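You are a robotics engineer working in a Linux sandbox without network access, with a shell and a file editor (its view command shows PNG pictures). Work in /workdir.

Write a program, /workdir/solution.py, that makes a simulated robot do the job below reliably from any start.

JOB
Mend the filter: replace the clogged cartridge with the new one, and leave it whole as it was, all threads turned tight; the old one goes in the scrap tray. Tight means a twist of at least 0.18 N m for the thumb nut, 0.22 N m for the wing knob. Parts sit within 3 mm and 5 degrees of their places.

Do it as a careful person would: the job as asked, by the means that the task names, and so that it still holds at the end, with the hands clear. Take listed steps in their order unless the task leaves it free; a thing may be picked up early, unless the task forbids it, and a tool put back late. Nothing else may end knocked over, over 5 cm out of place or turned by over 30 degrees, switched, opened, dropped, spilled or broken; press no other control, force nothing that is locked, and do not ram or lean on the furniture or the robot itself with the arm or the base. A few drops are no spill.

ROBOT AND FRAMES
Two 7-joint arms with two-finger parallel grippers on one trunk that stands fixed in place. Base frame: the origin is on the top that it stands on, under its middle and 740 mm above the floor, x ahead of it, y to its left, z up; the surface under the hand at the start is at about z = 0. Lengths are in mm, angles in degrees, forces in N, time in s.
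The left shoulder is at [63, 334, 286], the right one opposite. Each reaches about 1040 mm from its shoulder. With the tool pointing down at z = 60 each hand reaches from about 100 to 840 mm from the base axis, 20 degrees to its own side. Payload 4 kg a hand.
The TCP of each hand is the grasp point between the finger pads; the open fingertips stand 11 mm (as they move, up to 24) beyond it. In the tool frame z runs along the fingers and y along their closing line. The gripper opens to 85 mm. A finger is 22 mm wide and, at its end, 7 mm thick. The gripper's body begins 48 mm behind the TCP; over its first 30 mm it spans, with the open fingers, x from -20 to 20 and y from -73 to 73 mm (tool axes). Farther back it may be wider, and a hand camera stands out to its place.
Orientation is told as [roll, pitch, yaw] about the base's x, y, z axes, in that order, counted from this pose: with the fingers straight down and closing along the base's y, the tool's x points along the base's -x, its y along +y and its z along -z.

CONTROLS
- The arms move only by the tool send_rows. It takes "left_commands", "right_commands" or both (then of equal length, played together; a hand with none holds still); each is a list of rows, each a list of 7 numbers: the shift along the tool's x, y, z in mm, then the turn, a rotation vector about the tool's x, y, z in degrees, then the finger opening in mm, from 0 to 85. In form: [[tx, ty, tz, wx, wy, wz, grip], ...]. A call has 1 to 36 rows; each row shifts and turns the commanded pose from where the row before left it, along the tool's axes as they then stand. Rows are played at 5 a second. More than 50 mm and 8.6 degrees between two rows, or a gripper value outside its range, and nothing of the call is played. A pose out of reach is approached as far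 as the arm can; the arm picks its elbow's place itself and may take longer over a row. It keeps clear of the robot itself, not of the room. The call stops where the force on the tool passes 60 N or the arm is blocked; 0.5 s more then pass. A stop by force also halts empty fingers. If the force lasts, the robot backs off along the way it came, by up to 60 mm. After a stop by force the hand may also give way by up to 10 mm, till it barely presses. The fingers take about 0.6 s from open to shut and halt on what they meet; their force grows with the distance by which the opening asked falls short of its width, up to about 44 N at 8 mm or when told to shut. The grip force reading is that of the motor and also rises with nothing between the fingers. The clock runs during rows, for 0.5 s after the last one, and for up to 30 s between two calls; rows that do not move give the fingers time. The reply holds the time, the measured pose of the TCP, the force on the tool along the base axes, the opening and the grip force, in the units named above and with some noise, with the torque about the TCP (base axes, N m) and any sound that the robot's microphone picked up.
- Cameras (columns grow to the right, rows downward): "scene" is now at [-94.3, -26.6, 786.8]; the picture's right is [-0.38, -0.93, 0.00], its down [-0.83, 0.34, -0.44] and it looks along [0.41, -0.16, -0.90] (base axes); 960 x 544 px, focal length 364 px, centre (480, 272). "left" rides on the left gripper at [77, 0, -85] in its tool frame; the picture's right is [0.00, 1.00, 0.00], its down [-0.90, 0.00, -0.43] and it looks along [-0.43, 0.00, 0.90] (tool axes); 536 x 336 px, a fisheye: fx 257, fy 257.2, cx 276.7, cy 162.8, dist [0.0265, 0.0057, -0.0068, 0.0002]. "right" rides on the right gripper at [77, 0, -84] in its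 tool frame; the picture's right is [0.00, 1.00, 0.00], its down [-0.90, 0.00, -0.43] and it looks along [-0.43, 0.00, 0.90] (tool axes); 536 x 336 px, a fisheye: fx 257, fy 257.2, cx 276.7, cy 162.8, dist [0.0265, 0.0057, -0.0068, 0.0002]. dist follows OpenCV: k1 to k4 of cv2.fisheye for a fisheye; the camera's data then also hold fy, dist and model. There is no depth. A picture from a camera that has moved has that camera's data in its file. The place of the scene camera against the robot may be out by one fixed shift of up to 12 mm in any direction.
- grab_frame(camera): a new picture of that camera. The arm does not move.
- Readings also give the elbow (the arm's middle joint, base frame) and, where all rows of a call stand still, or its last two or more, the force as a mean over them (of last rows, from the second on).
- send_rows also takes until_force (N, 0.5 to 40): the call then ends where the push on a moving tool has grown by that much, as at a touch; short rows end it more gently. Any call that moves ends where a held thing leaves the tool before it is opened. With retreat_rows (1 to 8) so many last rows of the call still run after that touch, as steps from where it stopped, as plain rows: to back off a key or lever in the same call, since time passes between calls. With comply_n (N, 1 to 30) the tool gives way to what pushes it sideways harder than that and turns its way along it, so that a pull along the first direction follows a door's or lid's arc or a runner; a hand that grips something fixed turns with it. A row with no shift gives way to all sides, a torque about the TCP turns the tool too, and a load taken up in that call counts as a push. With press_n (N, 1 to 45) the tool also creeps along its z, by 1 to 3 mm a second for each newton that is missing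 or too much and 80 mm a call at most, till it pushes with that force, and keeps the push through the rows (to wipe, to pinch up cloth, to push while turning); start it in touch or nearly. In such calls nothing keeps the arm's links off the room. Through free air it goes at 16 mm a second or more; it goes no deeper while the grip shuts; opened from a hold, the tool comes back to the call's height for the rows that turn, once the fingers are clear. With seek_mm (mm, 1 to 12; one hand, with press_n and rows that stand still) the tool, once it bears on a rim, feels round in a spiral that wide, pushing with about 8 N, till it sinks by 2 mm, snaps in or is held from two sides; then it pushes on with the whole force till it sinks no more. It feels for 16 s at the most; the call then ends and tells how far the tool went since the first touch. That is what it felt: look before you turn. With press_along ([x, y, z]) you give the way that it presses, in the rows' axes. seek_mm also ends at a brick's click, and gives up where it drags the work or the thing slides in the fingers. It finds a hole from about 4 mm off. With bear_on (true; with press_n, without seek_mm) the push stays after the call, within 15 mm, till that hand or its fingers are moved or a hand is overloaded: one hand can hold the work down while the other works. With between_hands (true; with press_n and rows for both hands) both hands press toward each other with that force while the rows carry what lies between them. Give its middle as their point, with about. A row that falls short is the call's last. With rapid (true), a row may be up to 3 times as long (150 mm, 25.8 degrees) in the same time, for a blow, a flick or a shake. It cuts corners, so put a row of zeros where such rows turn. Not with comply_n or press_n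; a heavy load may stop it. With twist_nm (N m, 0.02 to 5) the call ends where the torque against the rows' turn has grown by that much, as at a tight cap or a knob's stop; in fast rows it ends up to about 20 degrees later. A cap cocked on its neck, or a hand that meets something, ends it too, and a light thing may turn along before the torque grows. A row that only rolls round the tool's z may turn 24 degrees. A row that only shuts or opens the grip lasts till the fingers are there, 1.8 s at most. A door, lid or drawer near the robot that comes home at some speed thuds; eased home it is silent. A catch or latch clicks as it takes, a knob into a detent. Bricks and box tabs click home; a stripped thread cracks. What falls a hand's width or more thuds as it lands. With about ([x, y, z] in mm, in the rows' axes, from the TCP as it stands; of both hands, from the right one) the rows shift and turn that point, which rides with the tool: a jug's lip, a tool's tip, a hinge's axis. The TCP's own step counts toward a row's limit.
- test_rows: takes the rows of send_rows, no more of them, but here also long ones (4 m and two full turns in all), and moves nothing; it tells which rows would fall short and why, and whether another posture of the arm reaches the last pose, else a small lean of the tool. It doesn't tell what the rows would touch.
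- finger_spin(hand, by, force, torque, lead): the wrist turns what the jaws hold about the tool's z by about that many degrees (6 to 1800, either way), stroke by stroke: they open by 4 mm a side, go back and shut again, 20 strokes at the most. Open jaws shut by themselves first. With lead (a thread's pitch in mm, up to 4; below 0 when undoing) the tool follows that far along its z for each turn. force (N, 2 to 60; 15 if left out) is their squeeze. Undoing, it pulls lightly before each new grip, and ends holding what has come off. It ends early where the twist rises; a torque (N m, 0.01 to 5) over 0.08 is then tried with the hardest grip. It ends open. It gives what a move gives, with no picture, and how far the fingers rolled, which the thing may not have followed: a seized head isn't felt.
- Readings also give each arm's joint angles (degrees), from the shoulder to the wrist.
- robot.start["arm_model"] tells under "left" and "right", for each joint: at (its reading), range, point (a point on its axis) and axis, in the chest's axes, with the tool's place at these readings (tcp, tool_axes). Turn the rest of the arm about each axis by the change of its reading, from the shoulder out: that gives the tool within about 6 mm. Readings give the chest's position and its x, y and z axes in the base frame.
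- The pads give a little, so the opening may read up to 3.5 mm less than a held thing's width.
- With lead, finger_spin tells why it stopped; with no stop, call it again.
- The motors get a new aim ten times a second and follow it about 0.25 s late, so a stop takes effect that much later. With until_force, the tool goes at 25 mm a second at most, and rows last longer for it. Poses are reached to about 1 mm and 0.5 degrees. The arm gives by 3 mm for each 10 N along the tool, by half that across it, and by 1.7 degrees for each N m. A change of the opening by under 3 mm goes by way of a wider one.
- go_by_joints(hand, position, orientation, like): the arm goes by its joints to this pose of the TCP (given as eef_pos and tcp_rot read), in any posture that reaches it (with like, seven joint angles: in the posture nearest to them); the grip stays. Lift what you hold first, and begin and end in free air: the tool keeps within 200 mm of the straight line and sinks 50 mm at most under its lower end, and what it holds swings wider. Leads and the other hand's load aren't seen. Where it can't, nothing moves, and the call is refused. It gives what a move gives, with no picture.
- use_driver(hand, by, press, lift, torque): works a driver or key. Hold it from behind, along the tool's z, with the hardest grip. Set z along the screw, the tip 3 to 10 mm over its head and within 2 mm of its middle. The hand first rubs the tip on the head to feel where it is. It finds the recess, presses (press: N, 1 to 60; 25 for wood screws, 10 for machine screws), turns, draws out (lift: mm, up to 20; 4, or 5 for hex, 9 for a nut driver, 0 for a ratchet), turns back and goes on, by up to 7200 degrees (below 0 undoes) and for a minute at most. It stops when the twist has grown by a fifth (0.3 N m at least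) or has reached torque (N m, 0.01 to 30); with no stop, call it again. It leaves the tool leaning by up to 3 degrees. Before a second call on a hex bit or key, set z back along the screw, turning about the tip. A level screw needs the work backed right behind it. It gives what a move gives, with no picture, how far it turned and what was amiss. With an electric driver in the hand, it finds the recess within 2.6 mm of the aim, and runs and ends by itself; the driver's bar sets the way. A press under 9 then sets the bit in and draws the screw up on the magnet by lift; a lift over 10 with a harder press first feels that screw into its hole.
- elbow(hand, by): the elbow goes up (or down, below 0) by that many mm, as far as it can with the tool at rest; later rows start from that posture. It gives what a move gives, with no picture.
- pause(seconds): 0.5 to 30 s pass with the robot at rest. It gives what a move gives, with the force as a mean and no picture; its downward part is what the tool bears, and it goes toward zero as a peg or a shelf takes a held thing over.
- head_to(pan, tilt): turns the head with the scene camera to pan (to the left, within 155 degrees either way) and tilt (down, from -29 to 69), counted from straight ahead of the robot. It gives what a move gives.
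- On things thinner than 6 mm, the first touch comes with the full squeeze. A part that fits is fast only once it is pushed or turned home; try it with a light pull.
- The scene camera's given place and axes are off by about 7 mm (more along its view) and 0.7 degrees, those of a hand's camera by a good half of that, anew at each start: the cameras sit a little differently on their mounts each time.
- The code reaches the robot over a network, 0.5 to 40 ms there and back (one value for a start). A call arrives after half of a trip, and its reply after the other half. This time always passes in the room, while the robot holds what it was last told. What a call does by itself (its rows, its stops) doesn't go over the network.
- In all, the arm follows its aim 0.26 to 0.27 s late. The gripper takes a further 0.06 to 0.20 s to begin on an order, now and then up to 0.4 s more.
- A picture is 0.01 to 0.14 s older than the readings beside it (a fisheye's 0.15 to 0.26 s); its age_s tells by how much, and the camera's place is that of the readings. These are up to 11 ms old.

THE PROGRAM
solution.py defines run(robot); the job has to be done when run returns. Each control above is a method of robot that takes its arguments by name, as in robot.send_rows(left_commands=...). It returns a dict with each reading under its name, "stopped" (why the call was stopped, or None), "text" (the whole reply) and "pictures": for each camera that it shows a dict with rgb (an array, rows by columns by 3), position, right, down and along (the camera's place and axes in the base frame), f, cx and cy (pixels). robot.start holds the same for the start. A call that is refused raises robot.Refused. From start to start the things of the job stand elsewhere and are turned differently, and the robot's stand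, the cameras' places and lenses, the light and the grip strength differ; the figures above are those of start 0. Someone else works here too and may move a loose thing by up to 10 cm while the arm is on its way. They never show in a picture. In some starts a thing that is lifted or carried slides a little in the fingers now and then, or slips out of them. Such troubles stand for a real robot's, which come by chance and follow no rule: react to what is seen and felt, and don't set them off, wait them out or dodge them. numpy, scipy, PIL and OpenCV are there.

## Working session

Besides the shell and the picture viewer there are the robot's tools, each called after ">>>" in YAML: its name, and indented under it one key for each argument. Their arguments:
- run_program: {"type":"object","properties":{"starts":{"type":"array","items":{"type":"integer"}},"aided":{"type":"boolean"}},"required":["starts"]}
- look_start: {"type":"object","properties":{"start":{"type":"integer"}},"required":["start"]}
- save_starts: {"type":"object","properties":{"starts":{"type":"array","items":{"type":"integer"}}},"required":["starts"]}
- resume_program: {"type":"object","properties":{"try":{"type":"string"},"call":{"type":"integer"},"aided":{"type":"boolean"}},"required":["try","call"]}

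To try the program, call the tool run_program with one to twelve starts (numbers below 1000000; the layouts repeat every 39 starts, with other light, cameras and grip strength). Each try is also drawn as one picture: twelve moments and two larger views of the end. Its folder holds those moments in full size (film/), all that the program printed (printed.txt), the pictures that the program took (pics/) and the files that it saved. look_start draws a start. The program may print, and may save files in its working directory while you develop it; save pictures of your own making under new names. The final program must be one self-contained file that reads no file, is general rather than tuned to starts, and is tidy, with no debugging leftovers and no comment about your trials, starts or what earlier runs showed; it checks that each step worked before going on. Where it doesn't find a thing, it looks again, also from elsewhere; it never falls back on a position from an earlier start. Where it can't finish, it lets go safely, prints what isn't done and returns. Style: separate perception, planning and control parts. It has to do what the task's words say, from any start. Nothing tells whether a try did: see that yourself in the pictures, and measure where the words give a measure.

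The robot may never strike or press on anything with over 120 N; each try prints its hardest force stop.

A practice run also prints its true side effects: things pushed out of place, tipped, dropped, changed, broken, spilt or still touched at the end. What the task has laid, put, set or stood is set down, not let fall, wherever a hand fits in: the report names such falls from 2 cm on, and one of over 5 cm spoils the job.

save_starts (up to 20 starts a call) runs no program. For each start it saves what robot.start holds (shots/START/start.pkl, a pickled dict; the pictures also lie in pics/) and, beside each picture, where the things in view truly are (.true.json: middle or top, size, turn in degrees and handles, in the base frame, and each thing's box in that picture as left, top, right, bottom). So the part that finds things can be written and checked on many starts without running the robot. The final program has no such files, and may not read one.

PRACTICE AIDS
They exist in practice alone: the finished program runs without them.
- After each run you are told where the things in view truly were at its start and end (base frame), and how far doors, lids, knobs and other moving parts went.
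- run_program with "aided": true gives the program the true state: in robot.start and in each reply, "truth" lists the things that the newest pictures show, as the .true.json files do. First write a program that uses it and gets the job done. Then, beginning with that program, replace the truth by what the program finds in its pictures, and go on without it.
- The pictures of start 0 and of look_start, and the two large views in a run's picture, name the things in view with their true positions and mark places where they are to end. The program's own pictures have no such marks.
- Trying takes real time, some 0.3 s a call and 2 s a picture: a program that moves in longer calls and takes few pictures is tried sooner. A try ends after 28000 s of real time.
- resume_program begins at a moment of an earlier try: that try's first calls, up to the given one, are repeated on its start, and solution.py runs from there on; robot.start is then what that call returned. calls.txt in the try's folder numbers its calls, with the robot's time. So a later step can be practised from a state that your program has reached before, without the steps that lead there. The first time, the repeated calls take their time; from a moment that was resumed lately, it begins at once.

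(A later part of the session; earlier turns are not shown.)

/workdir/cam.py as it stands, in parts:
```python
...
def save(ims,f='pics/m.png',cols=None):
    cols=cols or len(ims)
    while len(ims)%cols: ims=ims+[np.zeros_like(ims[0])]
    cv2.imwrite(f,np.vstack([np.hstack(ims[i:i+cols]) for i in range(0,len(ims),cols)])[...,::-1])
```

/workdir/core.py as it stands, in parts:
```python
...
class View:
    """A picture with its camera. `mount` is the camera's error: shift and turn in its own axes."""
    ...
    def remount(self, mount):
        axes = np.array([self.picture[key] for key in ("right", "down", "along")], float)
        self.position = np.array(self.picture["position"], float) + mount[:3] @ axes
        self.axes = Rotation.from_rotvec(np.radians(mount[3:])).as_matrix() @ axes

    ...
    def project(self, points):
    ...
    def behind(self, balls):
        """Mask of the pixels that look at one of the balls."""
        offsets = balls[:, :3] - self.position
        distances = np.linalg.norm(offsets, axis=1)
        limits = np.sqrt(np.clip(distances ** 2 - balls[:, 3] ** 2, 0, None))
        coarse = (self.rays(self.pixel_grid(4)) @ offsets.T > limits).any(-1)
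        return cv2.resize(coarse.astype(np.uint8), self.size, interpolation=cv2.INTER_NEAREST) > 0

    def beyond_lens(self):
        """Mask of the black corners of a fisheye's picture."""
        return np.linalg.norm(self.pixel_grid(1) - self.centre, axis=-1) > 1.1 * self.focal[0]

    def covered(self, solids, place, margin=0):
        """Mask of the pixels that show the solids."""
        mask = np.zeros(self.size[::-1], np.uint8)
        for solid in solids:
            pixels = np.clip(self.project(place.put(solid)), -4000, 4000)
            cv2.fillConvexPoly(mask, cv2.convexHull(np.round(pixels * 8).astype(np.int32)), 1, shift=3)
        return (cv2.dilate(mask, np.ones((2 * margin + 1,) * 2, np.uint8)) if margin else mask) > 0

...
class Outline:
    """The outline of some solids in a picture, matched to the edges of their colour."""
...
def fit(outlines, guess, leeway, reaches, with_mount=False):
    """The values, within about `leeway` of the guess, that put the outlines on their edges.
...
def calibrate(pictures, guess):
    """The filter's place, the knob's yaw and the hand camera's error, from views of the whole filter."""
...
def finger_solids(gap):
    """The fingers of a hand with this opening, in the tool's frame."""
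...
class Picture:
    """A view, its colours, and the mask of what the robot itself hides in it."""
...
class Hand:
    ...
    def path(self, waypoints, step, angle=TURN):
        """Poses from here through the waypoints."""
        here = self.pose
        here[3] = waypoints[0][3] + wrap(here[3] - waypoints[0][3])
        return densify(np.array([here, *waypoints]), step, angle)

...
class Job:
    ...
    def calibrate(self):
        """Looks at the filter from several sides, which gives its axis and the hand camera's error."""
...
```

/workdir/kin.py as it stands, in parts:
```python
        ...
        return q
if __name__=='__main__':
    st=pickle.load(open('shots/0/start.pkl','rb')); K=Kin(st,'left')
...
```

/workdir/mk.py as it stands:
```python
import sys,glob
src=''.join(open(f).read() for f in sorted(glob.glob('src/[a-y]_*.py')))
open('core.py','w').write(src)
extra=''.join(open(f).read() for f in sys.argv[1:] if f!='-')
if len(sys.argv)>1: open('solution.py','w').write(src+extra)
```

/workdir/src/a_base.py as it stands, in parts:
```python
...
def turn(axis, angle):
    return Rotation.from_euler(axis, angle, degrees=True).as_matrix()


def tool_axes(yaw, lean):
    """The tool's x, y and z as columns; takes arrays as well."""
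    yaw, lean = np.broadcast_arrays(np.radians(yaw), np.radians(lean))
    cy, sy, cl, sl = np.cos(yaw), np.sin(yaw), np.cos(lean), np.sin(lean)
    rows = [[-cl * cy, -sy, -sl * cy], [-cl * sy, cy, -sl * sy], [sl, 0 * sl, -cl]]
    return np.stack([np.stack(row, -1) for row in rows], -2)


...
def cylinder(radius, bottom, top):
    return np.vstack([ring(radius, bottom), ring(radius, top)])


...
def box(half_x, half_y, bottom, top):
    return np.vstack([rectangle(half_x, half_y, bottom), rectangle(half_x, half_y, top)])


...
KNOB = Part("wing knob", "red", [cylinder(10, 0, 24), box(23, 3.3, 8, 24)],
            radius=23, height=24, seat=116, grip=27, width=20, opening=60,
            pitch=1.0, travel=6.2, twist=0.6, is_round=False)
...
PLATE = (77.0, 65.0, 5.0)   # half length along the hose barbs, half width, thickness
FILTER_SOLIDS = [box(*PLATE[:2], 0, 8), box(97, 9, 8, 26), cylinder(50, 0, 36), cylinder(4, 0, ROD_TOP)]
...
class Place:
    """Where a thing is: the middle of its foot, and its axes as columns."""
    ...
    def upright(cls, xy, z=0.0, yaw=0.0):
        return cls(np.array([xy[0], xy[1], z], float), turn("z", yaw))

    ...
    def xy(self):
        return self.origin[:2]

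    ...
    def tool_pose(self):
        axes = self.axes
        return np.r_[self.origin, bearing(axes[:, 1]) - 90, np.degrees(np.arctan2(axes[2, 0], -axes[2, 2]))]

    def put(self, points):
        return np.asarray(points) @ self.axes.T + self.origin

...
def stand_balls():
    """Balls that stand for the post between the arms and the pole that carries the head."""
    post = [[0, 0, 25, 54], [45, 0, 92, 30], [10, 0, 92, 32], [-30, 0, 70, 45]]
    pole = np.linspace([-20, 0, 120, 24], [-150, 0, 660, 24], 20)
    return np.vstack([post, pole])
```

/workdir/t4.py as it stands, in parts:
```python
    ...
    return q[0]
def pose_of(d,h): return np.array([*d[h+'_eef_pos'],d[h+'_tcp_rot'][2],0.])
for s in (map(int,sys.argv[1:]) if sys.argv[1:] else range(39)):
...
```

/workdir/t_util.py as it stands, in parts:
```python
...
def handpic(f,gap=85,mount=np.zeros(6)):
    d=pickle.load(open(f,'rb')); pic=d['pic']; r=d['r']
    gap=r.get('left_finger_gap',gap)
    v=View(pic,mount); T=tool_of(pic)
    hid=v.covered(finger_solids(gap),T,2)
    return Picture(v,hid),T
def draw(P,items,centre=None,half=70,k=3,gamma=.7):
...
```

>>> run_program:
  starts: [1,2,3,4,5,6,7,9,15,20,25,35]
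  aided: true

```text
start 1: the program ran to its end; ended at 33 s after 14 calls; force stops 0; side effects: none; picture: runs/026_start1/film.png
truly, at the start (base frame, mm): new cartridge middle [139.0, -63.0, 20.0], turned -36.0 degrees; filter bowl middle [215.0, 100.0, 72.0], turned -90.0 degrees; thumb nut middle [215.0, 100.0, 84.0], turned -90.0 degrees; wing knob middle [215.0, 100.0, 128.0], turned -90.0 degrees; clogged cartridge middle [215.0, 100.0, 55.0], turned -90.0 degrees; scrap tray top [270.0, -220.0, 4.0], turned -90.0 degrees; leaflet middle [528.0, 110.0, 133.0], turned -92.0 degrees; scrap tray middle [270.0, -220.0, 20.0], turned -90.0 degrees
truly, at the end (base frame, mm): new cartridge middle [139.0, -63.0, 20.0], turned -36.0 degrees; filter bowl middle [215.0, 100.0, 72.0], turned -90.0 degrees; thumb nut middle [215.0, 100.0, 84.0], turned -90.0 degrees; wing knob middle [215.0, 100.0, 128.0], turned -90.0 degrees; clogged cartridge middle [215.0, 100.0, 55.0], turned -90.0 degrees; scrap tray top [270.0, -220.0, 4.0], turned -90.0 degrees; leaflet middle [528.0, 110.0, 133.0], turned -92.0 degrees; scrap tray middle [270.0, -220.0, 20.0], turned -90.0 degrees
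find the filter (0 s)
  scene: scrap tray [ 260. -214.] 0.75
  scene: new cartridge [128. -58.] 0.96
  route to [204. 104. 200.] yaw -135 lean 0 cost 11
  route to [213. 101. 190.] yaw -75 lean 35 cost 33
  filter [215.47  99.79] knob 89.9 mount [-3.44 -1.73 -5.55  0.5  -0.35 -0.09] 0.75
  scene: scrap tray [ 271. -218.] 0.75
  scene: new cartridge [140. -62.] 0.96
real time 96 calls 14

start 2: the program ran to its end; ended at 31 s after 14 calls; force stops 0; side effects: none; picture: runs/026_start2/film.png
truly, at the start (base frame, mm): new cartridge middle [299.0, -164.0, 20.0], turned -22.0 degrees; filter bowl middle [215.0, 0.0, 72.0], turned -90.0 degrees; thumb nut middle [215.0, 0.0, 84.0], turned -90.0 degrees; wing knob middle [215.0, 0.0, 128.0], turned -90.0 degrees; clogged cartridge middle [215.0, 0.0, 55.0], turned -90.0 degrees; scrap tray top [270.0, -320.0, 4.0], turned -90.0 degrees; leaflet middle [631.0, 102.0, 133.0], turned -99.0 degrees; scrap tray middle [270.0, -320.0, 20.0], turned -90.0 degrees
truly, at the end (base frame, mm): new cartridge middle [299.0, -164.0, 20.0], turned -22.0 degrees; filter bowl middle [215.0, 0.0, 72.0], turned -90.0 degrees; thumb nut middle [215.0, 0.0, 84.0], turned -90.0 degrees; wing knob middle [215.0, 0.0, 128.0], turned -90.0 degrees; clogged cartridge middle [215.0, 0.0, 55.0], turned -90.0 degrees; scrap tray top [270.0, -320.0, 4.0], turned -90.0 degrees; scrap tray middle [270.0, -320.0, 20.0], turned -90.0 degrees; leaflet middle [631.0, 102.0, 133.0], turned -99.0 degrees
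find the filter (0 s)
  scene: scrap tray [ 263. -307.] 0.52
  scene: new cartridge [ 292. -153.] 0.96
  route to [207.  11. 200.] yaw 120 lean 0 cost 8
  route to [210.   3. 190.] yaw 75 lean 35 cost 53
  filter [214.97   1.15] knob 90.5 mount [ -5.54  -1.7  -11.04   0.39  -0.38   0.6 ] 0.75
  scene: scrap tray [ 271. -317.] 0.52
  scene: new cartridge [ 300. -162.] 0.96
real time 85 calls 14

start 3: the program ran to its end; ended at 30 s after 16 calls; force stops 0; side effects: none; picture: runs/026_start3/film.png
truly, at the start (base frame, mm): new cartridge middle [114.0, -84.0, 20.0], turned 131.0 degrees; filter bowl middle [165.0, 50.0, 72.0], turned -90.0 degrees; thumb nut middle [165.0, 50.0, 84.0], turned -90.0 degrees; wing knob middle [165.0, 50.0, 128.0], turned -90.0 degrees; clogged cartridge middle [165.0, 50.0, 55.0], turned -90.0 degrees; scrap tray top [220.0, -270.0, 4.0], turned -90.0 degrees; leaflet middle [517.0, -69.0, 133.0], turned -99.0 degrees
truly, at the end (base frame, mm): new cartridge middle [114.0, -84.0, 20.0], turned 131.0 degrees; filter bowl middle [165.0, 50.0, 72.0], turned -90.0 degrees; thumb nut middle [165.0, 50.0, 84.0], turned -90.0 degrees; wing knob middle [165.0, 50.0, 128.0], turned -90.0 degrees; clogged cartridge middle [165.0, 50.0, 55.0], turned -90.0 degrees; scrap tray top [220.0, -270.0, 4.0], turned -90.0 degrees; scrap tray middle [220.0, -270.0, 20.0], turned -90.0 degrees; leaflet middle [517.0, -69.0, 133.0], turned -99.0 degrees
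find the filter (0 s)
  scene: scrap tray [ 219. -256.] 0.45
  scene: new cartridge [112. -74.] 0.94
  route to [165.  59. 200.] yaw 135 lean 0 cost 9
  route to [160.  52. 190.] yaw 30 lean 35 cost 60
  filter [164.93  50.9 ] knob 90.4 mount [-2.76  0.95  0.19 -0.36 -0.27  0.54] 0.71
  scene: scrap tray [ 219. -264.] 0.45
  scene: new cartridge [112. -82.] 0.94
real time 76 calls 16

start 4: the program ran to its end; ended at 33 s after 14 calls; force stops 0; side effects: none; picture: runs/026_start4/film.png
truly, at the start (base frame, mm): new cartridge middle [162.0, -46.0, 20.0], turned -128.0 degrees; filter bowl middle [165.0, 100.0, 72.0], turned -90.0 degrees; thumb nut middle [165.0, 100.0, 84.0], turned -90.0 degrees; wing knob middle [165.0, 100.0, 128.0], turned -90.0 degrees; clogged cartridge middle [165.0, 100.0, 55.0], turned -90.0 degrees; scrap tray top [220.0, -220.0, 4.0], turned -90.0 degrees; leaflet middle [586.0, 111.0, 133.0], turned -89.0 degrees; scrap tray middle [220.0, -220.0, 20.0], turned -90.0 degrees
truly, at the end (base frame, mm): new cartridge middle [162.0, -46.0, 20.0], turned -128.0 degrees; filter bowl middle [165.0, 100.0, 72.0], turned -90.0 degrees; thumb nut middle [165.0, 100.0, 84.0], turned -90.0 degrees; wing knob middle [165.0, 100.0, 128.0], turned -90.0 degrees; clogged cartridge middle [165.0, 100.0, 55.0], turned -90.0 degrees; scrap tray top [220.0, -220.0, 4.0], turned -90.0 degrees; scrap tray middle [220.0, -220.0, 20.0], turned -90.0 degrees; leaflet middle [586.0, 111.0, 133.0], turned -89.0 degrees
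find the filter (0 s)
  scene: scrap tray [ 222. -222.] 0.82
  scene: new cartridge [163. -47.] 0.96
  route to [167. 102. 200.] yaw 120 lean 0 cost 8
  route to [165.  98. 190.] yaw 30 lean 35 cost 61
  filter [165.58 100.38] knob 90.4 mount [-2.05  1.27 -8.35  0.21 -0.37  0.99] 0.72
  scene: scrap tray [ 221. -223.] 0.82
  scene: new cartridge [162. -49.] 0.96
real time 89 calls 14

start 5: the program ran to its end; ended at 33 s after 14 calls; force stops 0; side effects: none; picture: runs/026_start5/film.png
truly, at the start (base frame, mm): new cartridge middle [137.0, -60.0, 20.0], turned -26.0 degrees; filter bowl middle [215.0, 100.0, 72.0], turned -90.0 degrees; thumb nut middle [215.0, 100.0, 84.0], turned -90.0 degrees; wing knob middle [215.0, 100.0, 128.0], turned -90.0 degrees; clogged cartridge middle [215.0, 100.0, 55.0], turned -90.0 degrees; scrap tray top [270.0, -220.0, 4.0], turned -90.0 degrees; leaflet middle [554.0, 130.0, 133.0], turned -103.0 degrees; scrap tray middle [270.0, -220.0, 20.0], turned -90.0 degrees
truly, at the end (base frame, mm): new cartridge middle [137.0, -60.0, 20.0], turned -26.0 degrees; filter bowl middle [215.0, 100.0, 72.0], turned -90.0 degrees; thumb nut middle [215.0, 100.0, 84.0], turned -90.0 degrees; wing knob middle [215.0, 100.0, 128.0], turned -90.0 degrees; clogged cartridge middle [215.0, 100.0, 55.0], turned -90.0 degrees; scrap tray top [270.0, -220.0, 4.0], turned -90.0 degrees; leaflet middle [554.0, 130.0, 133.0], turned -103.0 degrees; scrap tray middle [270.0, -220.0, 20.0], turned -90.0 degrees
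find the filter (0 s)
  scene: scrap tray [ 270. -220.] 0.73
  scene: new cartridge [136. -60.] 0.94
  route to [211.  98. 200.] yaw 135 lean 0 cost 8
  route to [209. 104. 190.] yaw 60 lean 35 cost 58
  filter [215.48 100.63] knob 90.4 mount [-3.5  -3.73 -2.71  0.19 -0.84  0.97] 0.75
  scene: scrap tray [ 275. -217.] 0.73
  scene: new cartridge [141. -58.] 0.92
real time 90 calls 14

start 6: the program ran to its end; ended at 33 s after 14 calls; force stops 0; side effects: none; picture: runs/026_start6/film.png
truly, at the start (base frame, mm): new cartridge middle [659.0, 60.0, 20.0], turned -165.0 degrees; filter bowl middle [600.0, -85.0, 72.0], turned 0.0 degrees; thumb nut middle [600.0, -85.0, 84.0], turned 0.0 degrees; wing knob middle [600.0, -85.0, 128.0], turned 0.0 degrees; clogged cartridge middle [600.0, -85.0, 55.0], turned 0.0 degrees; scrap tray top [920.0, -30.0, 4.0], turned 0.0 degrees; leaflet middle [544.0, 310.0, 133.0], turned -16.0 degrees
truly, at the end (base frame, mm): new cartridge middle [659.0, 60.0, 20.0], turned -165.0 degrees; filter bowl middle [600.0, -85.0, 72.0], turned 0.0 degrees; thumb nut middle [600.0, -85.0, 84.0], turned 0.0 degrees; wing knob middle [600.0, -85.0, 128.0], turned 0.0 degrees; clogged cartridge middle [600.0, -85.0, 55.0], turned 0.0 degrees; scrap tray top [920.0, -30.0, 4.0], turned 0.0 degrees; scrap tray middle [920.0, -30.0, 20.0], turned 0.0 degrees; leaflet middle [544.0, 310.0, 133.0], turned -16.0 degrees
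find the filter (0 s)
  scene: scrap tray [911. -23.] 0.79
  scene: new cartridge [649.  65.] 0.91
  route to [590. -76. 200.] yaw -165 lean 0 cost 10
  route to [607. -92. 190.] yaw -135 lean 35 cost 14
  filter [599.12 -85.27] knob -0.4 mount [-4.68  1.95  0.3   0.71  0.03 -0.57] 0.70
  scene: scrap tray [920. -33.] 0.79
  scene: new cartridge [658.  56.] 0.91
real time 97 calls 14

start 7: the program ran to its end; ended at 33 s after 14 calls; force stops 0; side effects: none; picture: runs/026_start7/film.png
truly, at the start (base frame, mm): new cartridge middle [58.0, 94.0, 20.0], turned -90.0 degrees; filter bowl middle [215.0, 100.0, 72.0], turned -90.0 degrees; thumb nut middle [215.0, 100.0, 84.0], turned -90.0 degrees; wing knob middle [215.0, 100.0, 128.0], turned -90.0 degrees; clogged cartridge middle [215.0, 100.0, 55.0], turned -90.0 degrees; scrap tray top [270.0, -220.0, 4.0], turned -90.0 degrees; scrap tray middle [270.0, -220.0, 20.0], turned -90.0 degrees; leaflet middle [533.0, 171.0, 133.0], turned -96.0 degrees
truly, at the end (base frame, mm): new cartridge middle [58.0, 94.0, 20.0], turned -90.0 degrees; filter bowl middle [215.0, 100.0, 72.0], turned -90.0 degrees; thumb nut middle [215.0, 100.0, 84.0], turned -90.0 degrees; wing knob middle [215.0, 100.0, 128.0], turned -90.0 degrees; clogged cartridge middle [215.0, 100.0, 55.0], turned -90.0 degrees; scrap tray top [270.0, -220.0, 4.0], turned -90.0 degrees; leaflet middle [533.0, 171.0, 133.0], turned -96.0 degrees; scrap tray middle [270.0, -220.0, 20.0], turned -90.0 degrees
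find the filter (0 s)
  scene: scrap tray [ 286. -213.] 0.88
  scene: new cartridge [ 69. 107.] 0.98
  route to [231. 117. 200.] yaw -120 lean 0 cost 17
  route to [216.  96. 190.] yaw -75 lean 35 cost 43
  filter [215.38  99.08] knob 90.5 mount [-1.12 -2.57 -6.47  0.18 -0.27  0.45] 0.77
  scene: scrap tray [ 270. -230.] 0.88
  scene: new cartridge [53. 89.] 0.98
real time 88 calls 14

start 9: the program ran to its end; ended at 35 s after 15 calls; force stops 0; side effects: none; picture: runs/026_start9/film.png
truly, at the start (base frame, mm): new cartridge middle [309.0, -149.0, 20.0], turned -89.0 degrees; filter bowl middle [185.0, -200.0, 72.0], turned 90.0 degrees; thumb nut middle [185.0, -200.0, 84.0], turned 90.0 degrees; wing knob middle [185.0, -200.0, 128.0], turned 90.0 degrees; clogged cartridge middle [185.0, -200.0, 55.0], turned 90.0 degrees; scrap tray top [130.0, 120.0, 4.0], turned 90.0 degrees
truly, at the end (base frame, mm): new cartridge middle [309.0, -149.0, 20.0], turned -89.0 degrees; filter bowl middle [185.0, -200.0, 72.0], turned 90.0 degrees; thumb nut middle [185.0, -200.0, 84.0], turned 90.0 degrees; wing knob middle [185.0, -200.0, 128.0], turned 90.0 degrees; clogged cartridge middle [185.0, -200.0, 55.0], turned 90.0 degrees; scrap tray top [130.0, 120.0, 4.0], turned 90.0 degrees; scrap tray middle [130.0, 120.0, 20.0], turned 90.0 degrees; leaflet middle [-195.0, -135.0, 133.0], turned 99.0 degrees
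find the filter (0 s)
  scene: scrap tray [119. 122.] 0.63
  scene: new cartridge [ 294. -151.] 0.98
  route to [ 164. -205.  200.] yaw 120 lean 0 cost 12
  route to [ 187. -200.  190.] yaw 75 lean 35 cost 29
  filter [ 184.29 -199.59] knob 90.3 mount [ 0.56  4.55 -0.2  -0.31 -0.35  0.68] 0.77
  scene: scrap tray [139. 127.] 0.63
  scene: new cartridge [ 314. -146.] 0.98
real time 88 calls 15

start 15: the program ran to its end; ended at 35 s after 16 calls; force stops 0; side effects: none; picture: runs/026_start15/film.png
truly, at the start (base frame, mm): new cartridge middle [202.0, -28.0, 20.0], turned -132.0 degrees; filter bowl middle [115.0, 150.0, 72.0], turned -90.0 degrees; thumb nut middle [115.0, 150.0, 84.0], turned -90.0 degrees; wing knob middle [115.0, 150.0, 128.0], turned -90.0 degrees; clogged cartridge middle [115.0, 150.0, 55.0], turned -90.0 degrees; scrap tray top [170.0, -170.0, 4.0], turned -90.0 degrees; leaflet middle [424.0, 239.0, 133.0], turned -87.0 degrees; scrap tray middle [170.0, -170.0, 20.0], turned -90.0 degrees
truly, at the end (base frame, mm): new cartridge middle [202.0, -28.0, 20.0], turned -132.0 degrees; filter bowl middle [115.0, 150.0, 72.0], turned -90.0 degrees; thumb nut middle [115.0, 150.0, 84.0], turned -90.0 degrees; wing knob middle [115.0, 150.0, 128.0], turned -90.0 degrees; clogged cartridge middle [115.0, 150.0, 55.0], turned -90.0 degrees; scrap tray top [170.0, -170.0, 4.0], turned -90.0 degrees; leaflet middle [424.0, 239.0, 133.0], turned -87.0 degrees; scrap tray middle [170.0, -170.0, 20.0], turned -90.0 degrees
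find the filter (0 s)
  scene: scrap tray [ 148. -185.] 0.87
  scene: new cartridge [182. -41.] 0.95
  route to [ 91. 140. 200.] yaw -105 lean 0 cost 14
  route to [116. 149. 190.] yaw -60 lean 35 cost 31
  filter [114.57 149.08] knob 89.8 mount [ 2.22 -3.22 -3.22  0.2   0.32 -0.77] 0.77
  scene: scrap tray [ 172. -175.] 0.87
  scene: new cartridge [205. -31.] 0.95
real time 89 calls 16

start 20: the program ran to its end; ended at 32 s after 14 calls; force stops 0; side effects: none; picture: runs/026_start20/film.png
truly, at the start (base frame, mm): new cartridge middle [19.0, -198.0, 20.0], turned 41.0 degrees; filter bowl middle [215.0, -50.0, 72.0], turned -90.0 degrees; thumb nut middle [215.0, -50.0, 84.0], turned -90.0 degrees; wing knob middle [215.0, -50.0, 128.0], turned -90.0 degrees; clogged cartridge middle [215.0, -50.0, 55.0], turned -90.0 degrees; scrap tray top [270.0, -370.0, 4.0], turned -90.0 degrees; leaflet middle [605.0, 48.0, 133.0], turned -84.0 degrees; scrap tray middle [270.0, -370.0, 20.0], turned -90.0 degrees
truly, at the end (base frame, mm): new cartridge middle [19.0, -198.0, 20.0], turned 41.0 degrees; filter bowl middle [215.0, -50.0, 72.0], turned -90.0 degrees; thumb nut middle [215.0, -50.0, 84.0], turned -90.0 degrees; wing knob middle [215.0, -50.0, 128.0], turned -90.0 degrees; clogged cartridge middle [215.0, -50.0, 55.0], turned -90.0 degrees; scrap tray top [270.0, -370.0, 4.0], turned -90.0 degrees; scrap tray middle [270.0, -370.0, 20.0], turned -90.0 degrees; leaflet middle [605.0, 48.0, 133.0], turned -84.0 degrees
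find the filter (0 s)
  scene: scrap tray [ 272. -363.] 0.60
  scene: new cartridge [  20. -190.] 0.97
  route to [214. -41. 200.] yaw 120 lean 0 cost 9
  route to [213. -46. 190.] yaw 75 lean 35 cost 36
  filter [214.58 -49.6 ] knob 90.1 mount [ -1.49  -0.23 -11.84   0.06  -0.15   0.56] 0.73
  scene: scrap tray [ 273. -371.] 0.60
  scene: new cartridge [  21. -198.] 0.97
real time 90 calls 14

start 25: the program ran to its end; ended at 31 s after 15 calls; force stops 0; side effects: none; picture: runs/026_start25/film.png
truly, at the start (base frame, mm): new cartridge middle [727.0, -98.0, 20.0], turned 33.0 degrees; filter bowl middle [600.0, -85.0, 72.0], turned 0.0 degrees; thumb nut middle [600.0, -85.0, 84.0], turned 0.0 degrees; wing knob middle [600.0, -85.0, 128.0], turned 0.0 degrees; clogged cartridge middle [600.0, -85.0, 55.0], turned 0.0 degrees; scrap tray top [866.0, -68.0, 4.0], turned 171.0 degrees
truly, at the end (base frame, mm): new cartridge middle [727.0, -98.0, 20.0], turned 33.0 degrees; filter bowl middle [600.0, -85.0, 72.0], turned 0.0 degrees; thumb nut middle [600.0, -85.0, 84.0], turned 0.0 degrees; wing knob middle [600.0, -85.0, 128.0], turned 0.0 degrees; clogged cartridge middle [600.0, -85.0, 55.0], turned 0.0 degrees; scrap tray top [866.0, -68.0, 4.0], turned 171.0 degrees; scrap tray middle [866.0, -68.0, 20.0], turned 171.0 degrees; leaflet middle [694.0, 298.0, 133.0], turned 8.0 degrees
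find the filter (0 s)
  scene: scrap tray [869. -59.] 0.82
  scene: new cartridge [886. 282.] 0.45
  route to [610. -73. 200.] yaw -165 lean 0 cost 5
  route to [605. -88. 190.] yaw -135 lean 35 cost 12
  filter [600.18 -85.2 ] knob -0.2 mount [ 0.15 -0.    9.06  0.41 -0.08 -0.65] 0.71
  scene: scrap tray [859. -71.] 0.82
  scene: new cartridge [877. 269.] 0.45
real time 92 calls 15

start 35: the program ran to its end; ended at 34 s after 16 calls; force stops 0; side effects: none; picture: runs/026_start35/film.png
truly, at the start (base frame, mm): new cartridge middle [364.0, -172.0, 20.0], turned 110.0 degrees; filter bowl middle [265.0, 50.0, 72.0], turned -90.0 degrees; thumb nut middle [265.0, 50.0, 84.0], turned -90.0 degrees; wing knob middle [265.0, 50.0, 128.0], turned -90.0 degrees; clogged cartridge middle [265.0, 50.0, 55.0], turned -90.0 degrees; scrap tray top [186.0, -177.0, 4.0], turned -170.0 degrees; leaflet middle [582.0, 145.0, 133.0], turned -84.0 degrees; scrap tray middle [186.0, -177.0, 20.0], turned -170.0 degrees
truly, at the end (base frame, mm): new cartridge middle [364.0, -172.0, 20.0], turned 110.0 degrees; filter bowl middle [265.0, 50.0, 72.0], turned -90.0 degrees; thumb nut middle [265.0, 50.0, 84.0], turned -90.0 degrees; wing knob middle [265.0, 50.0, 128.0], turned -90.0 degrees; clogged cartridge middle [265.0, 50.0, 55.0], turned -90.0 degrees; scrap tray top [186.0, -177.0, 4.0], turned -170.0 degrees; scrap tray middle [186.0, -177.0, 20.0], turned -170.0 degrees; leaflet middle [582.0, 145.0, 133.0], turned -84.0 degrees
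find the filter (0 s)
  scene: scrap tray [ 195. -169.] 0.74
  scene: new cartridge [ 374. -165.] 0.90
  route to [269.  58. 200.] yaw 135 lean 0 cost 5
  route to [266.  45. 190.] yaw 90 lean 35 cost 44
  filter [264.62  51.03] knob 90.0 mount [-0.41  1.21 -8.28  0.81  0.58  0.39] 0.81
  scene: scrap tray [ 190. -176.] 0.70
  scene: new cartridge [ 370. -172.] 0.90
real time 96 calls 16
```

```bash
cd /workdir; python3 mk.py; cat > t6.py <<'EOF'
from t_util import *
import glob,sys
def load(run):
    return pickle.load(open(f'{run}/log.pkl','rb'))
def tool_place(e):
    r=e['reading']; h=e['camera']
    return Place(np.array(r[h+'_eef_pos']), turn('xyz',r[h+'_tcp_rot'])@tool_axes(0,0))
def picture(e,mount=None):
    r=e['reading']; h=e['camera']; v=View(e['pic'],e['mount'] if mount is None else mount)
    hid=v.behind(stand_balls())|v.covered(finger_solids(r[h+'_finger_gap']),tool_place(e),2)|v.beyond_lens()
    return Picture(v,hid)
if __name__=='__main__':
  for run in sorted(glob.glob('runs/026_*')):
    L=[e for e in load(run) if e['camera']!='scene']
    Ps=[picture(e) for e in L]; T=L[-1]['truth']
    c=np.array(T['wing knob']['centre'][:2]); yaw=T['wing knob']['yaw']
    pl,ky,m,q=calibrate(Ps,Place.upright(c+3,0,yaw))
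    out=[]
    for P in Ps:
        o=Outline(P,KNOB.solids,'red',P.hidden,lambda v:Place.upright(v,116,v[2])); v=fit([o],[*pl.xy,ky],100,(3,2))
        above=P.hidden|P.view.covered([*FILTER_SOLIDS[1:],cylinder(46,0,110)],pl,4)
        o2=Outline(P,[box(*PLATE[:2],0,PLATE[2])],'slate',above,lambda v:Place.upright(v,0,v[2])); w=fit([o2],[*pl.xy,pl.yaw],100,(3,2))
        R=turn('z',tool_place(L[Ps.index(P)]).tool_pose[3])[:2,:2]
        out.append(np.r_[(v[:2]-c)@R,(w[:2]-c)@R].round(1))
    print(run[5:],(pl.xy-c).round(2),m.round(1),*out)
    if run.endswith('t2'):
        save([draw(P,[([box(*PLATE[:2],0,PLATE[2])],pl),(KNOB.solids,Place.upright(pl.xy,116,ky))],[*c,70],half=125,k=2) for P in Ps],cols=3)
EOF
OMP_NUM_THREADS=1 python3 t6.py
```

```text
026_start1 [ 0.47 -0.14] [-3.7 -1.7 -5.6  0.5 -0.4  0. ] [-1.2 -0.7 -0.8  0.9] [-0.5  0.7  0.2 -0.3] [-0.4 -0.1  0.5 -1.1] [-0.7  0.2  0.3  1.5] [ 0.4  0.5  2.8 -0.2]
026_start15 [-0.48 -0.83] [ 2.2 -3.5 -3.7  0.3  0.3 -0.8] [ 0.3 -0.2  1.9  0.5] [-0.8 -0.3 -0.7 -1.4] [0.2 0.8 0.3 0.2] [ 0.2 -0.6  1.2  0.8] [ 1.  -0.7  2.6 -2. ]
026_start2 [-0.06  1.17] [ -5.   -1.8 -11.4   0.4  -0.2   0.6] [ 0.3  0.1  0.7 -1.3] [ 0.3 -0.5 -0.5 -0.6] [-0.3  0.7 -0.4  1.3] [-0.4  0.2  1.8 -0.2] [1.7 0.1 3.3 1. ]
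026_start20 [-0.42  0.38] [ -1.3  -0.2 -12.    0.   -0.1   0.6] [-0.8  0.9 -0.  -0.2] [ 0.5  0.2  0.2 -0.2] [-0.6 -0.2 -0.8 -0.5] [-0.8  0.5  1.4  0.3] [0.9 0.4 3.3 1.2]
026_start25 [ 0.12 -0.21] [ 0.2  0.2  9.3  0.4 -0.1 -0.6] [-1.1  0.4  0.5  0.2] [-0.5  0.7 -0.9 -0.1] [-0.  -0.4 -0.2 -1. ] [-1.  -0.8  0.9  0.7] [ 0.8  0.5  2.  -1.6]
026_start3 [-0.03  0.98] [-2.9  1.   0.1 -0.4 -0.3  0.7] [-0.  -0.2  0.4 -1.3] [ 0.2 -0.5 -0.1 -1.4] [-0.6  0.3 -0.6  0.1] [-0.1  0.2  2.1  0.4] [1.4 0.5 2.  2.7]
026_start35 [-0.34  1.36] [-0.6  2.3 -6.6  0.5  0.5  0.4] [ 0.5  0.3  1.4 -1.4] [ 0.2 -0.7  0.3  0.5] [-0.5  0.2 -0.2  1.9] [-0.3  0.2  2.  -0.6] [2.8 0.2 5.7 0.3]
026_start4 [0.6  0.41] [-1.9  1.5 -8.1  0.1 -0.3  1. ] [-0.9 -0.   0.2 -1.3] [-0.5  0.1 -0.8 -1.5] [ 0.2 -0.4 -0.2  0.8] [-1.3 -0.4  1.2 -0.4] [ 1.7 -0.5  2.4  2.2]
026_start5 [0.37 0.61] [-3.2 -3.6 -2.6  0.1 -0.8  1. ] [-0.3  0.4  0.2 -1.5] [-0.3 -0.1 -0.5  0.4] [-0.2  0.1  0.3  0.7] [-0.6  0.3  0.8 -1.7] [ 0.7 -0.9  2.5  1. ]
026_start6 [-0.98 -0.24] [-4.8  1.8  0.2  0.8  0.  -0.6] [-0.8  0.7  1.1  0.3] [-0.4 -0.2  0.2 -1.6] [-0.5  0.5 -0.  -0.4] [ 0.3 -0.   1.7  1.4] [ 1.6  0.2  4.1 -3.1]
026_start7 [ 0.35 -0.8 ] [-1.3 -2.6 -6.6  0.2 -0.3  0.4] [-0.1  0.6  0.2  1.6] [-0.   0.2  1.1 -0.6] [-0.9  0.2  0.4 -0.8] [-0.3  0.5 -0.9  1.7] [ 1.3  0.   3.1 -0.4]
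026_start9 [-0.71  0.43] [ 0.6  4.7 -0.  -0.4 -0.3  0.7] [-0.1  1.   0.6 -0.3] [-0.7 -0.8  0.9 -1.1] [-1.4  0.9  0.   1.5] [ 0.7  0.2  0.6 -2. ] [0.8 0.6 2.4 1.5]
```

View /workdir/pics/m.png

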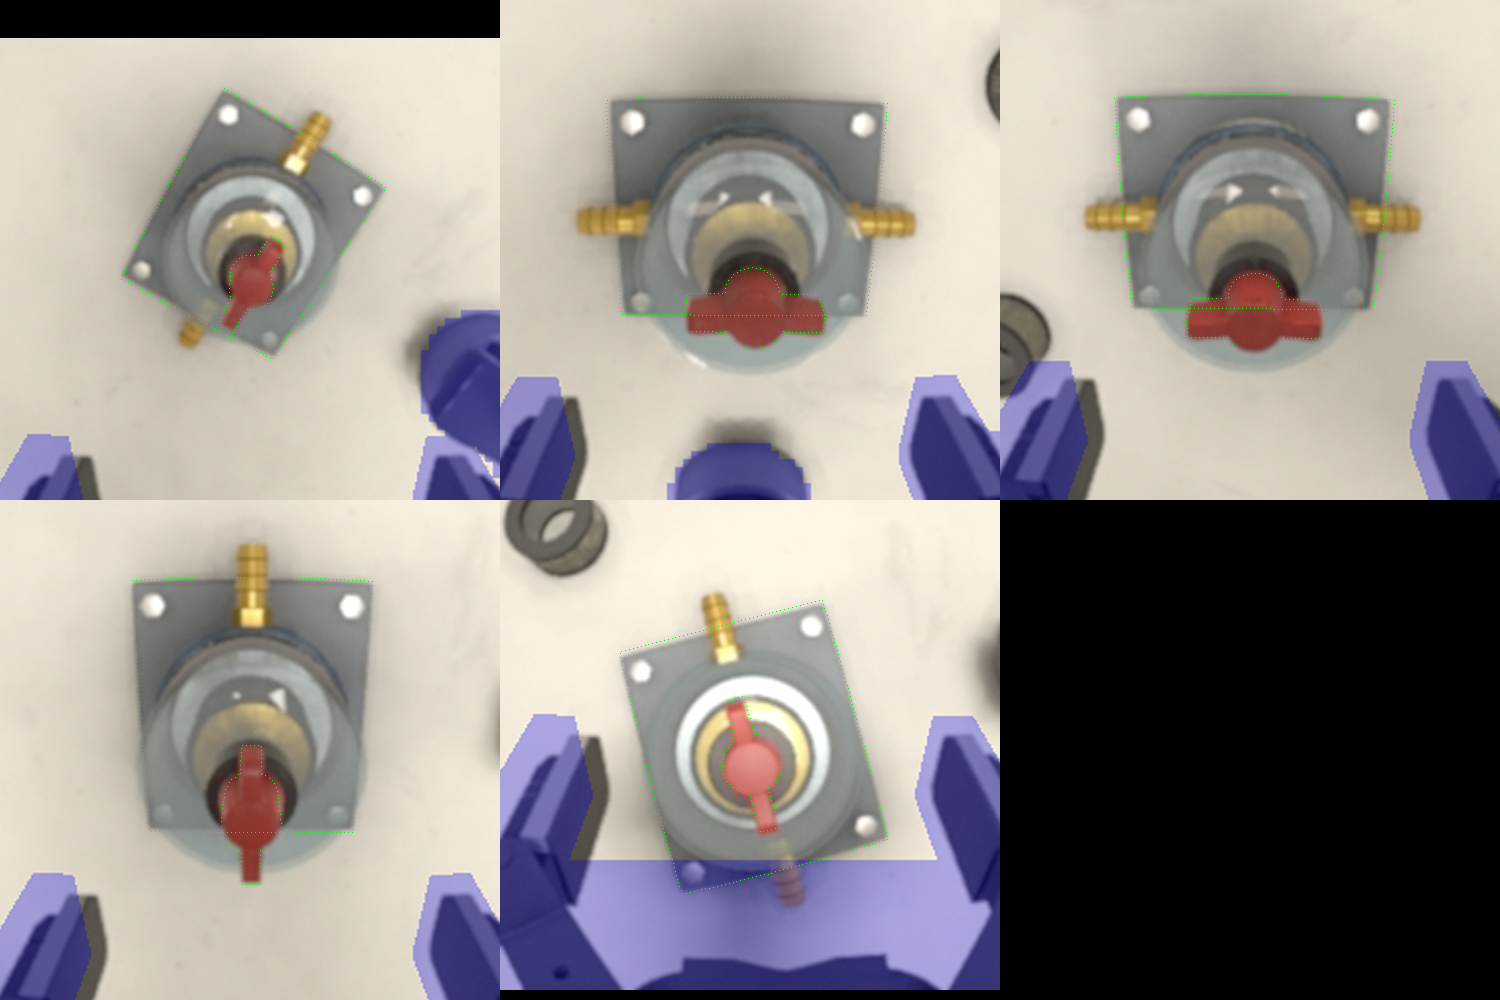

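```bash
cd /workdir; cat > t7.py <<'EOF'
from t6 import *
import os
# collect edge matches once, then fit several models
def collect(run):
    L=[e for e in load(run) if e['camera']!='scene'][:5]
    Ps=[picture(e) for e in L]; T=L[-1]['truth']
    c=np.array(T['wing knob']['centre'][:2]); yaw=T['wing knob']['yaw']
    pl,ky,m,q=calibrate(Ps,Place.upright(c+3,0,yaw)); D=[]
    for i,P in enumerate(Ps):
        o=Outline(P,KNOB.solids,'red',P.hidden,lambda v:Place.upright(v,116,v[2])); v=fit([o],[*pl.xy,ky],100,(3,2))
        above=P.hidden|P.view.covered([*FILTER_SOLIDS[1:],cylinder(48,0,112)],pl,4)
        o2=Outline(P,[box(*PLATE[:2],0,PLATE[2])],'slate',above,lambda v:Place.upright(v,0,v[2])); w=fit([o2],[*pl.xy,pl.yaw],100,(3,2))
        pic={k:x for k,x in L[i]['pic'].items() if k!='rgb'}; pic['rgb']=np.zeros((2,2,3))
        D.append((pic,(o.points,o.normals,o.targets),(o2.points,o2.normals,o2.targets)))
    return dict(c=c,pl=pl,ky=ky,m=m,D=D)
if not os.path.exists('pics/cal.pkl'):
    pickle.dump([collect(r) for r in sorted(glob.glob('runs/026_*'))],open('pics/cal.pkl','wb'))
R=pickle.load(open('pics/cal.pkl','rb'))
names=['x','y','yaw','ky','mx','my','mz','ra','rb','rc','f','z','px','py','pt','kb','pb','kz','kr','kl','kw','tx','ty','cx','cy','k1','kh']
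def solve(r,free,fixed={}):
    base=dict.fromkeys(names,0.); base.update(x=r['pl'].xy[0],y=r['pl'].xy[1],yaw=r['pl'].yaw,ky=r['ky'],**dict(zip(names[4:10],r['m']))); base.update(fixed)
    keys=names[:10]+free; V=[View(d[0]) for d in r['D']]
    def res(x,split=False):
        p=dict(base,**dict(zip(keys,x))); out=[]
        tilt=turn('x',p['tx'])@turn('y',p['ty'])
        for v,d in zip(V,r['D']):
            v.remount(np.array([p[k] for k in names[4:10]])); v.focal=np.array([d[0]['f'],d[0]['fy']])*(1+p['f']/100)
            v.centre=np.array([d[0]['cx']+p['cx'],d[0]['cy']+p['cy']]); v.fisheye=np.array(d[0]['dist'])+[p['k1']/100,0,0,0]
            K=d[1][0].copy(); rad=np.hypot(K[:,0],K[:,1]); hub=abs(rad-10)<.2
            K[hub,:2]*=1+p['kr']/10; K[~hub,0]*=1+p['kl']/23; K[~hub,1]*=1+p['kw']/3.3; K[:,2]+=p['kz']+p['kh']*(1-K[:,2]/24)
            Q=d[2][0]*[1+p['px']/77,1+p['py']/65,1+p['pt']/5]
            for pts,(_,n,t),z,yaw,b in ((K+[0,0,116],d[1],0,p['ky'],p['kb']),(Q,d[2],0,p['yaw'],p['pb'])):
                W=Place(np.array([p['x'],p['y'],p['z']]),tilt@turn('z',yaw)).put(pts)
                out.append(((v.project(W)-t)*n).sum(1)+b)
        return out if split else np.concatenate(out)
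    s=least_squares(res,[base[k] for k in keys],loss='soft_l1',f_scale=.3)
    return s.x,s.cost,[np.median(abs(o)).round(2) for o in res(s.x,True)]
if __name__=='__main__':
  for free in ([],['f'],['z'],['px','py'],['pb','kb'],['kz'],['tx','ty'],['cx','cy'],['k1'],['px','py','pb','kb','kr','kl','kw','kz','kh','pt'],['px','py','pb','kb','kr','kl','kw','kz','kh','pt','tx','ty'],['px','py','pb','kb','kr','kl','kw','kz','kh','pt','tx','ty','f','cx','cy']):
    S=[solve(r,free) for r in R]; X=np.array([s[0] for s in S]); E=X[:,:2]-[r['c'] for r in R]
    print(free,'cost',np.mean([s[1] for s in S]).round(1),'err',np.sqrt((E**2).sum(1).mean()).round(2),'mz',X[:,6].mean().round(1),X[:,6].std().round(1),X[:,10:].mean(0),X[:,10:].std(0),flush=True)
EOF
OMP_NUM_THREADS=1 python3 t7.py
```

```text
[] cost 191.4 err 0.92 mz -3.5 5.6 [] []
['f'] cost 190.1 err 0.9 mz -2.2 6.7 [-0.53] [0.86]
['z'] cost 161.6 err 0.64 mz -1.6 5.7 [-4.98] [1.03]
['px', 'py'] cost 127.5 err 0.6 mz -0.6 5.4 [-2.3  -0.28] [0.29 0.26]
['pb', 'kb'] cost 183.8 err 0.81 mz -1.6 6.2 [-0.65 -0.24] [0.54 0.21]
['kz'] cost 183.0 err 0.81 mz -3.5 5.6 [-2.65] [0.61]
['tx', 'ty'] cost 176.0 err 1.68 mz -3.1 6.0 [0.29 0.14] [0.43 0.32]
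['cx', 'cy'] cost 188.2 err 0.9 mz -3.6 5.6 [-9.26 -5.16] [9.02 7.69]
['k1'] cost 189.7 err 0.91 mz -2.6 5.6 [-2.45] [1.88]
['px', 'py', 'pb', 'kb', 'kr', 'kl', 'kw', 'kz', 'kh', 'pt'] cost 95.2 err 0.59 mz -0.2 5.8 [-2.49 -0.54  0.72  0.62 -0.64 -0.98 -0.38 -2.89 -1.12 -3.37] [2.2  2.11 1.09 0.37 0.33 0.41 0.26 0.74 0.6  2.55]
['px', 'py', 'pb', 'kb', 'kr', 'kl', 'kw', 'kz', 'kh', 'pt', 'tx', 'ty'] cost 92.4 err 0.65 mz -0.4 5.8 [-2.31 -0.43  0.67  0.58 -0.61 -0.92 -0.36 -2.99 -1.2  -3.55  0.07  0.01] [2.17 2.08 1.05 0.37 0.34 0.44 0.26 0.79 0.63 2.56 0.1  0.11]
['px', 'py', 'pb', 'kb', 'kr', 'kl', 'kw', 'kz', 'kh', 'pt', 'tx', 'ty', 'f', 'cx', 'cy'] cost 90.2 err 0.65 mz -2.7 7.3 [-2.15 -0.21  0.23  0.41 -0.47 -0.77 -0.24 -2.56 -1.38 -2.98  0.07  0.02  0.94 -1.09  3.95] [1.84 1.72 0.83 0.37 0.38 0.35 0.27 0.82 0.6  2.48 0.08 0.09 1.06 4.71 4.09]
```

```bash
cd /workdir; cat > t8.py <<'EOF'
from t7 import *
for free,fixed in (([],dict(px=-2)),(['pt'],dict(px=-2)),(['z'],dict(px=-2)),(['z','pt'],dict(px=-2)),(['kz','z'],dict(px=-2)),(['kb','pb'],dict(px=-2)),(['kr','kl','kw','kh'],dict(px=-2)),(['kr','kl','kw','kh','pt','pb'],dict(px=-2)),(['kr','kl','kw','kh','pt','pb','z'],dict(px=-2)),(['kr','kl','kw','kh','pt','pb','kz'],dict(px=-2)),(['kr','kl','kw','kh','pt','pb','kz','z'],dict(px=-2))):
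    S=[solve(r,free,fixed) for r in R]; X=np.array([s[0] for s in S]); E=X[:,:2]-[r['c'] for r in R]
    print(free,'cost',np.mean([s[1] for s in S]).round(1),'err',np.sqrt((E**2).sum(1).mean()).round(2),'mz',X[:,6].mean().round(1),X[:,6].std().round(1),X[:,10:].mean(0),X[:,10:].std(0),np.mean([s[2] for s in S],0),flush=True)
print(E); print(X[:,4:10].mean(0),X[:,4:10].std(0))
EOF
OMP_NUM_THREADS=1 python3 t8.py
```

```text
[] cost 129.7 err 0.61 mz -1.6 5.6 [] [] [0.77 0.26 1.13 0.19 1.09 0.17 0.99 0.14 0.78 0.83]
['pt'] cost 127.3 err 0.61 mz -0.7 5.3 [-1.19] [0.8] [0.78 0.32 1.18 0.19 1.13 0.15 1.01 0.14 0.74 0.49]
['z'] cost 110.1 err 0.61 mz -0.0 5.6 [-2.8] [0.94] [0.71 0.26 1.08 0.18 1.01 0.15 0.9  0.14 0.63 0.17]
['z', 'pt'] cost 105.2 err 0.6 mz -0.5 5.6 [-4.24  2.23] [0.81 0.45] [0.69 0.2  0.95 0.16 0.93 0.15 0.83 0.13 0.6  0.23]
['kz', 'z'] cost 105.2 err 0.61 mz -0.5 5.6 [-2.16 -2.06] [0.45 0.9 ] [0.69 0.2  0.96 0.16 0.92 0.15 0.83 0.13 0.6  0.23]
['kb', 'pb'] cost 123.6 err 0.6 mz -0.0 5.6 [-0.39 -0.34] [0.15 0.24] [0.79 0.36 1.16 0.18 1.11 0.15 1.08 0.14 0.62 0.43]
['kr', 'kl', 'kw', 'kh'] cost 112.7 err 0.59 mz -1.1 5.6 [-0.36 -0.87 -0.1  -2.46] [0.13 0.18 0.11 0.59] [0.63 0.26 0.82 0.17 0.69 0.18 0.83 0.16 0.62 0.69]
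['kr', 'kl', 'kw', 'kh', 'pt', 'pb'] cost 104.2 err 0.6 mz 0.4 6.0 [-0.47 -1.08 -0.13 -2.43 -1.9  -0.05] [0.17 0.21 0.1  0.39 1.18 0.42] [0.61 0.34 0.82 0.17 0.7  0.16 0.82 0.16 0.56 0.2 ]
['kr', 'kl', 'kw', 'kh', 'pt', 'pb', 'z'] cost 97.3 err 0.59 mz -0.7 6.0 [-0.2  -0.53  0.02 -1.66 -0.72  0.41 -3.  ] [0.17 0.28 0.08 0.28 1.27 0.38 0.82] [0.61 0.15 0.83 0.17 0.77 0.14 0.78 0.13 0.57 0.17]
['kr', 'kl', 'kw', 'kh', 'pt', 'pb', 'kz'] cost 97.0 err 0.6 mz -0.6 6.0 [-0.21 -0.55  0.03 -1.6  -3.85  0.42 -2.97] [0.17 0.27 0.08 0.27 1.48 0.39 0.75] [0.61 0.14 0.82 0.16 0.77 0.14 0.77 0.14 0.58 0.17]
['kr', 'kl', 'kw', 'kh', 'pt', 'pb', 'kz', 'z'] cost 96.5 err 0.61 mz -0.4 5.8 [-0.23 -0.59  0.02 -1.58 -5.19  0.42 -4.03  1.24] [0.17 0.26 0.08 0.26 7.9  0.38 6.63 7.01] [0.61 0.14 0.82 0.14 0.78 0.13 0.78 0.15 0.57 0.17]
[[ 0.17  0.42]
 [-0.77 -0.25]
 [-0.21  0.63]
 [-0.54 -0.18]
 [ 0.48  0.3 ]
 [-0.3   0.42]
 [-0.39  0.46]
 [ 0.28 -0.23]
 [-0.01 -0.02]
 [-0.42 -0.02]
 [ 0.12 -0.4 ]
 [-1.17 -0.02]]
[-1.71 -0.98 -0.42  0.14 -0.14  0.29] [2.21 2.17 5.75 0.32 0.34 0.32]
```

```bash
cd /workdir; cat > t9.py <<'EOF'
from t7 import *
ims=[]
for k,run in enumerate(sorted(glob.glob('runs/026_*'))):
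    if k not in (0,5,9): continue
    r=R[k]; x,_,_=solve(r,[],dict(px=-2,z=-3))
    L=[e for e in load(run) if e['camera']!='scene'][:5]
    for e in L[1:]:
        P=picture(e,x[4:10]); ims.append(draw(P,[(KNOB.solids,Place.upright(x[:2],113,x[3]))],[*x[:2],125],half=48,k=4,gamma=.6))
save(ims,cols=4)
EOF
OMP_NUM_THREADS=1 python3 t9.py
```

```text
(no output)
```

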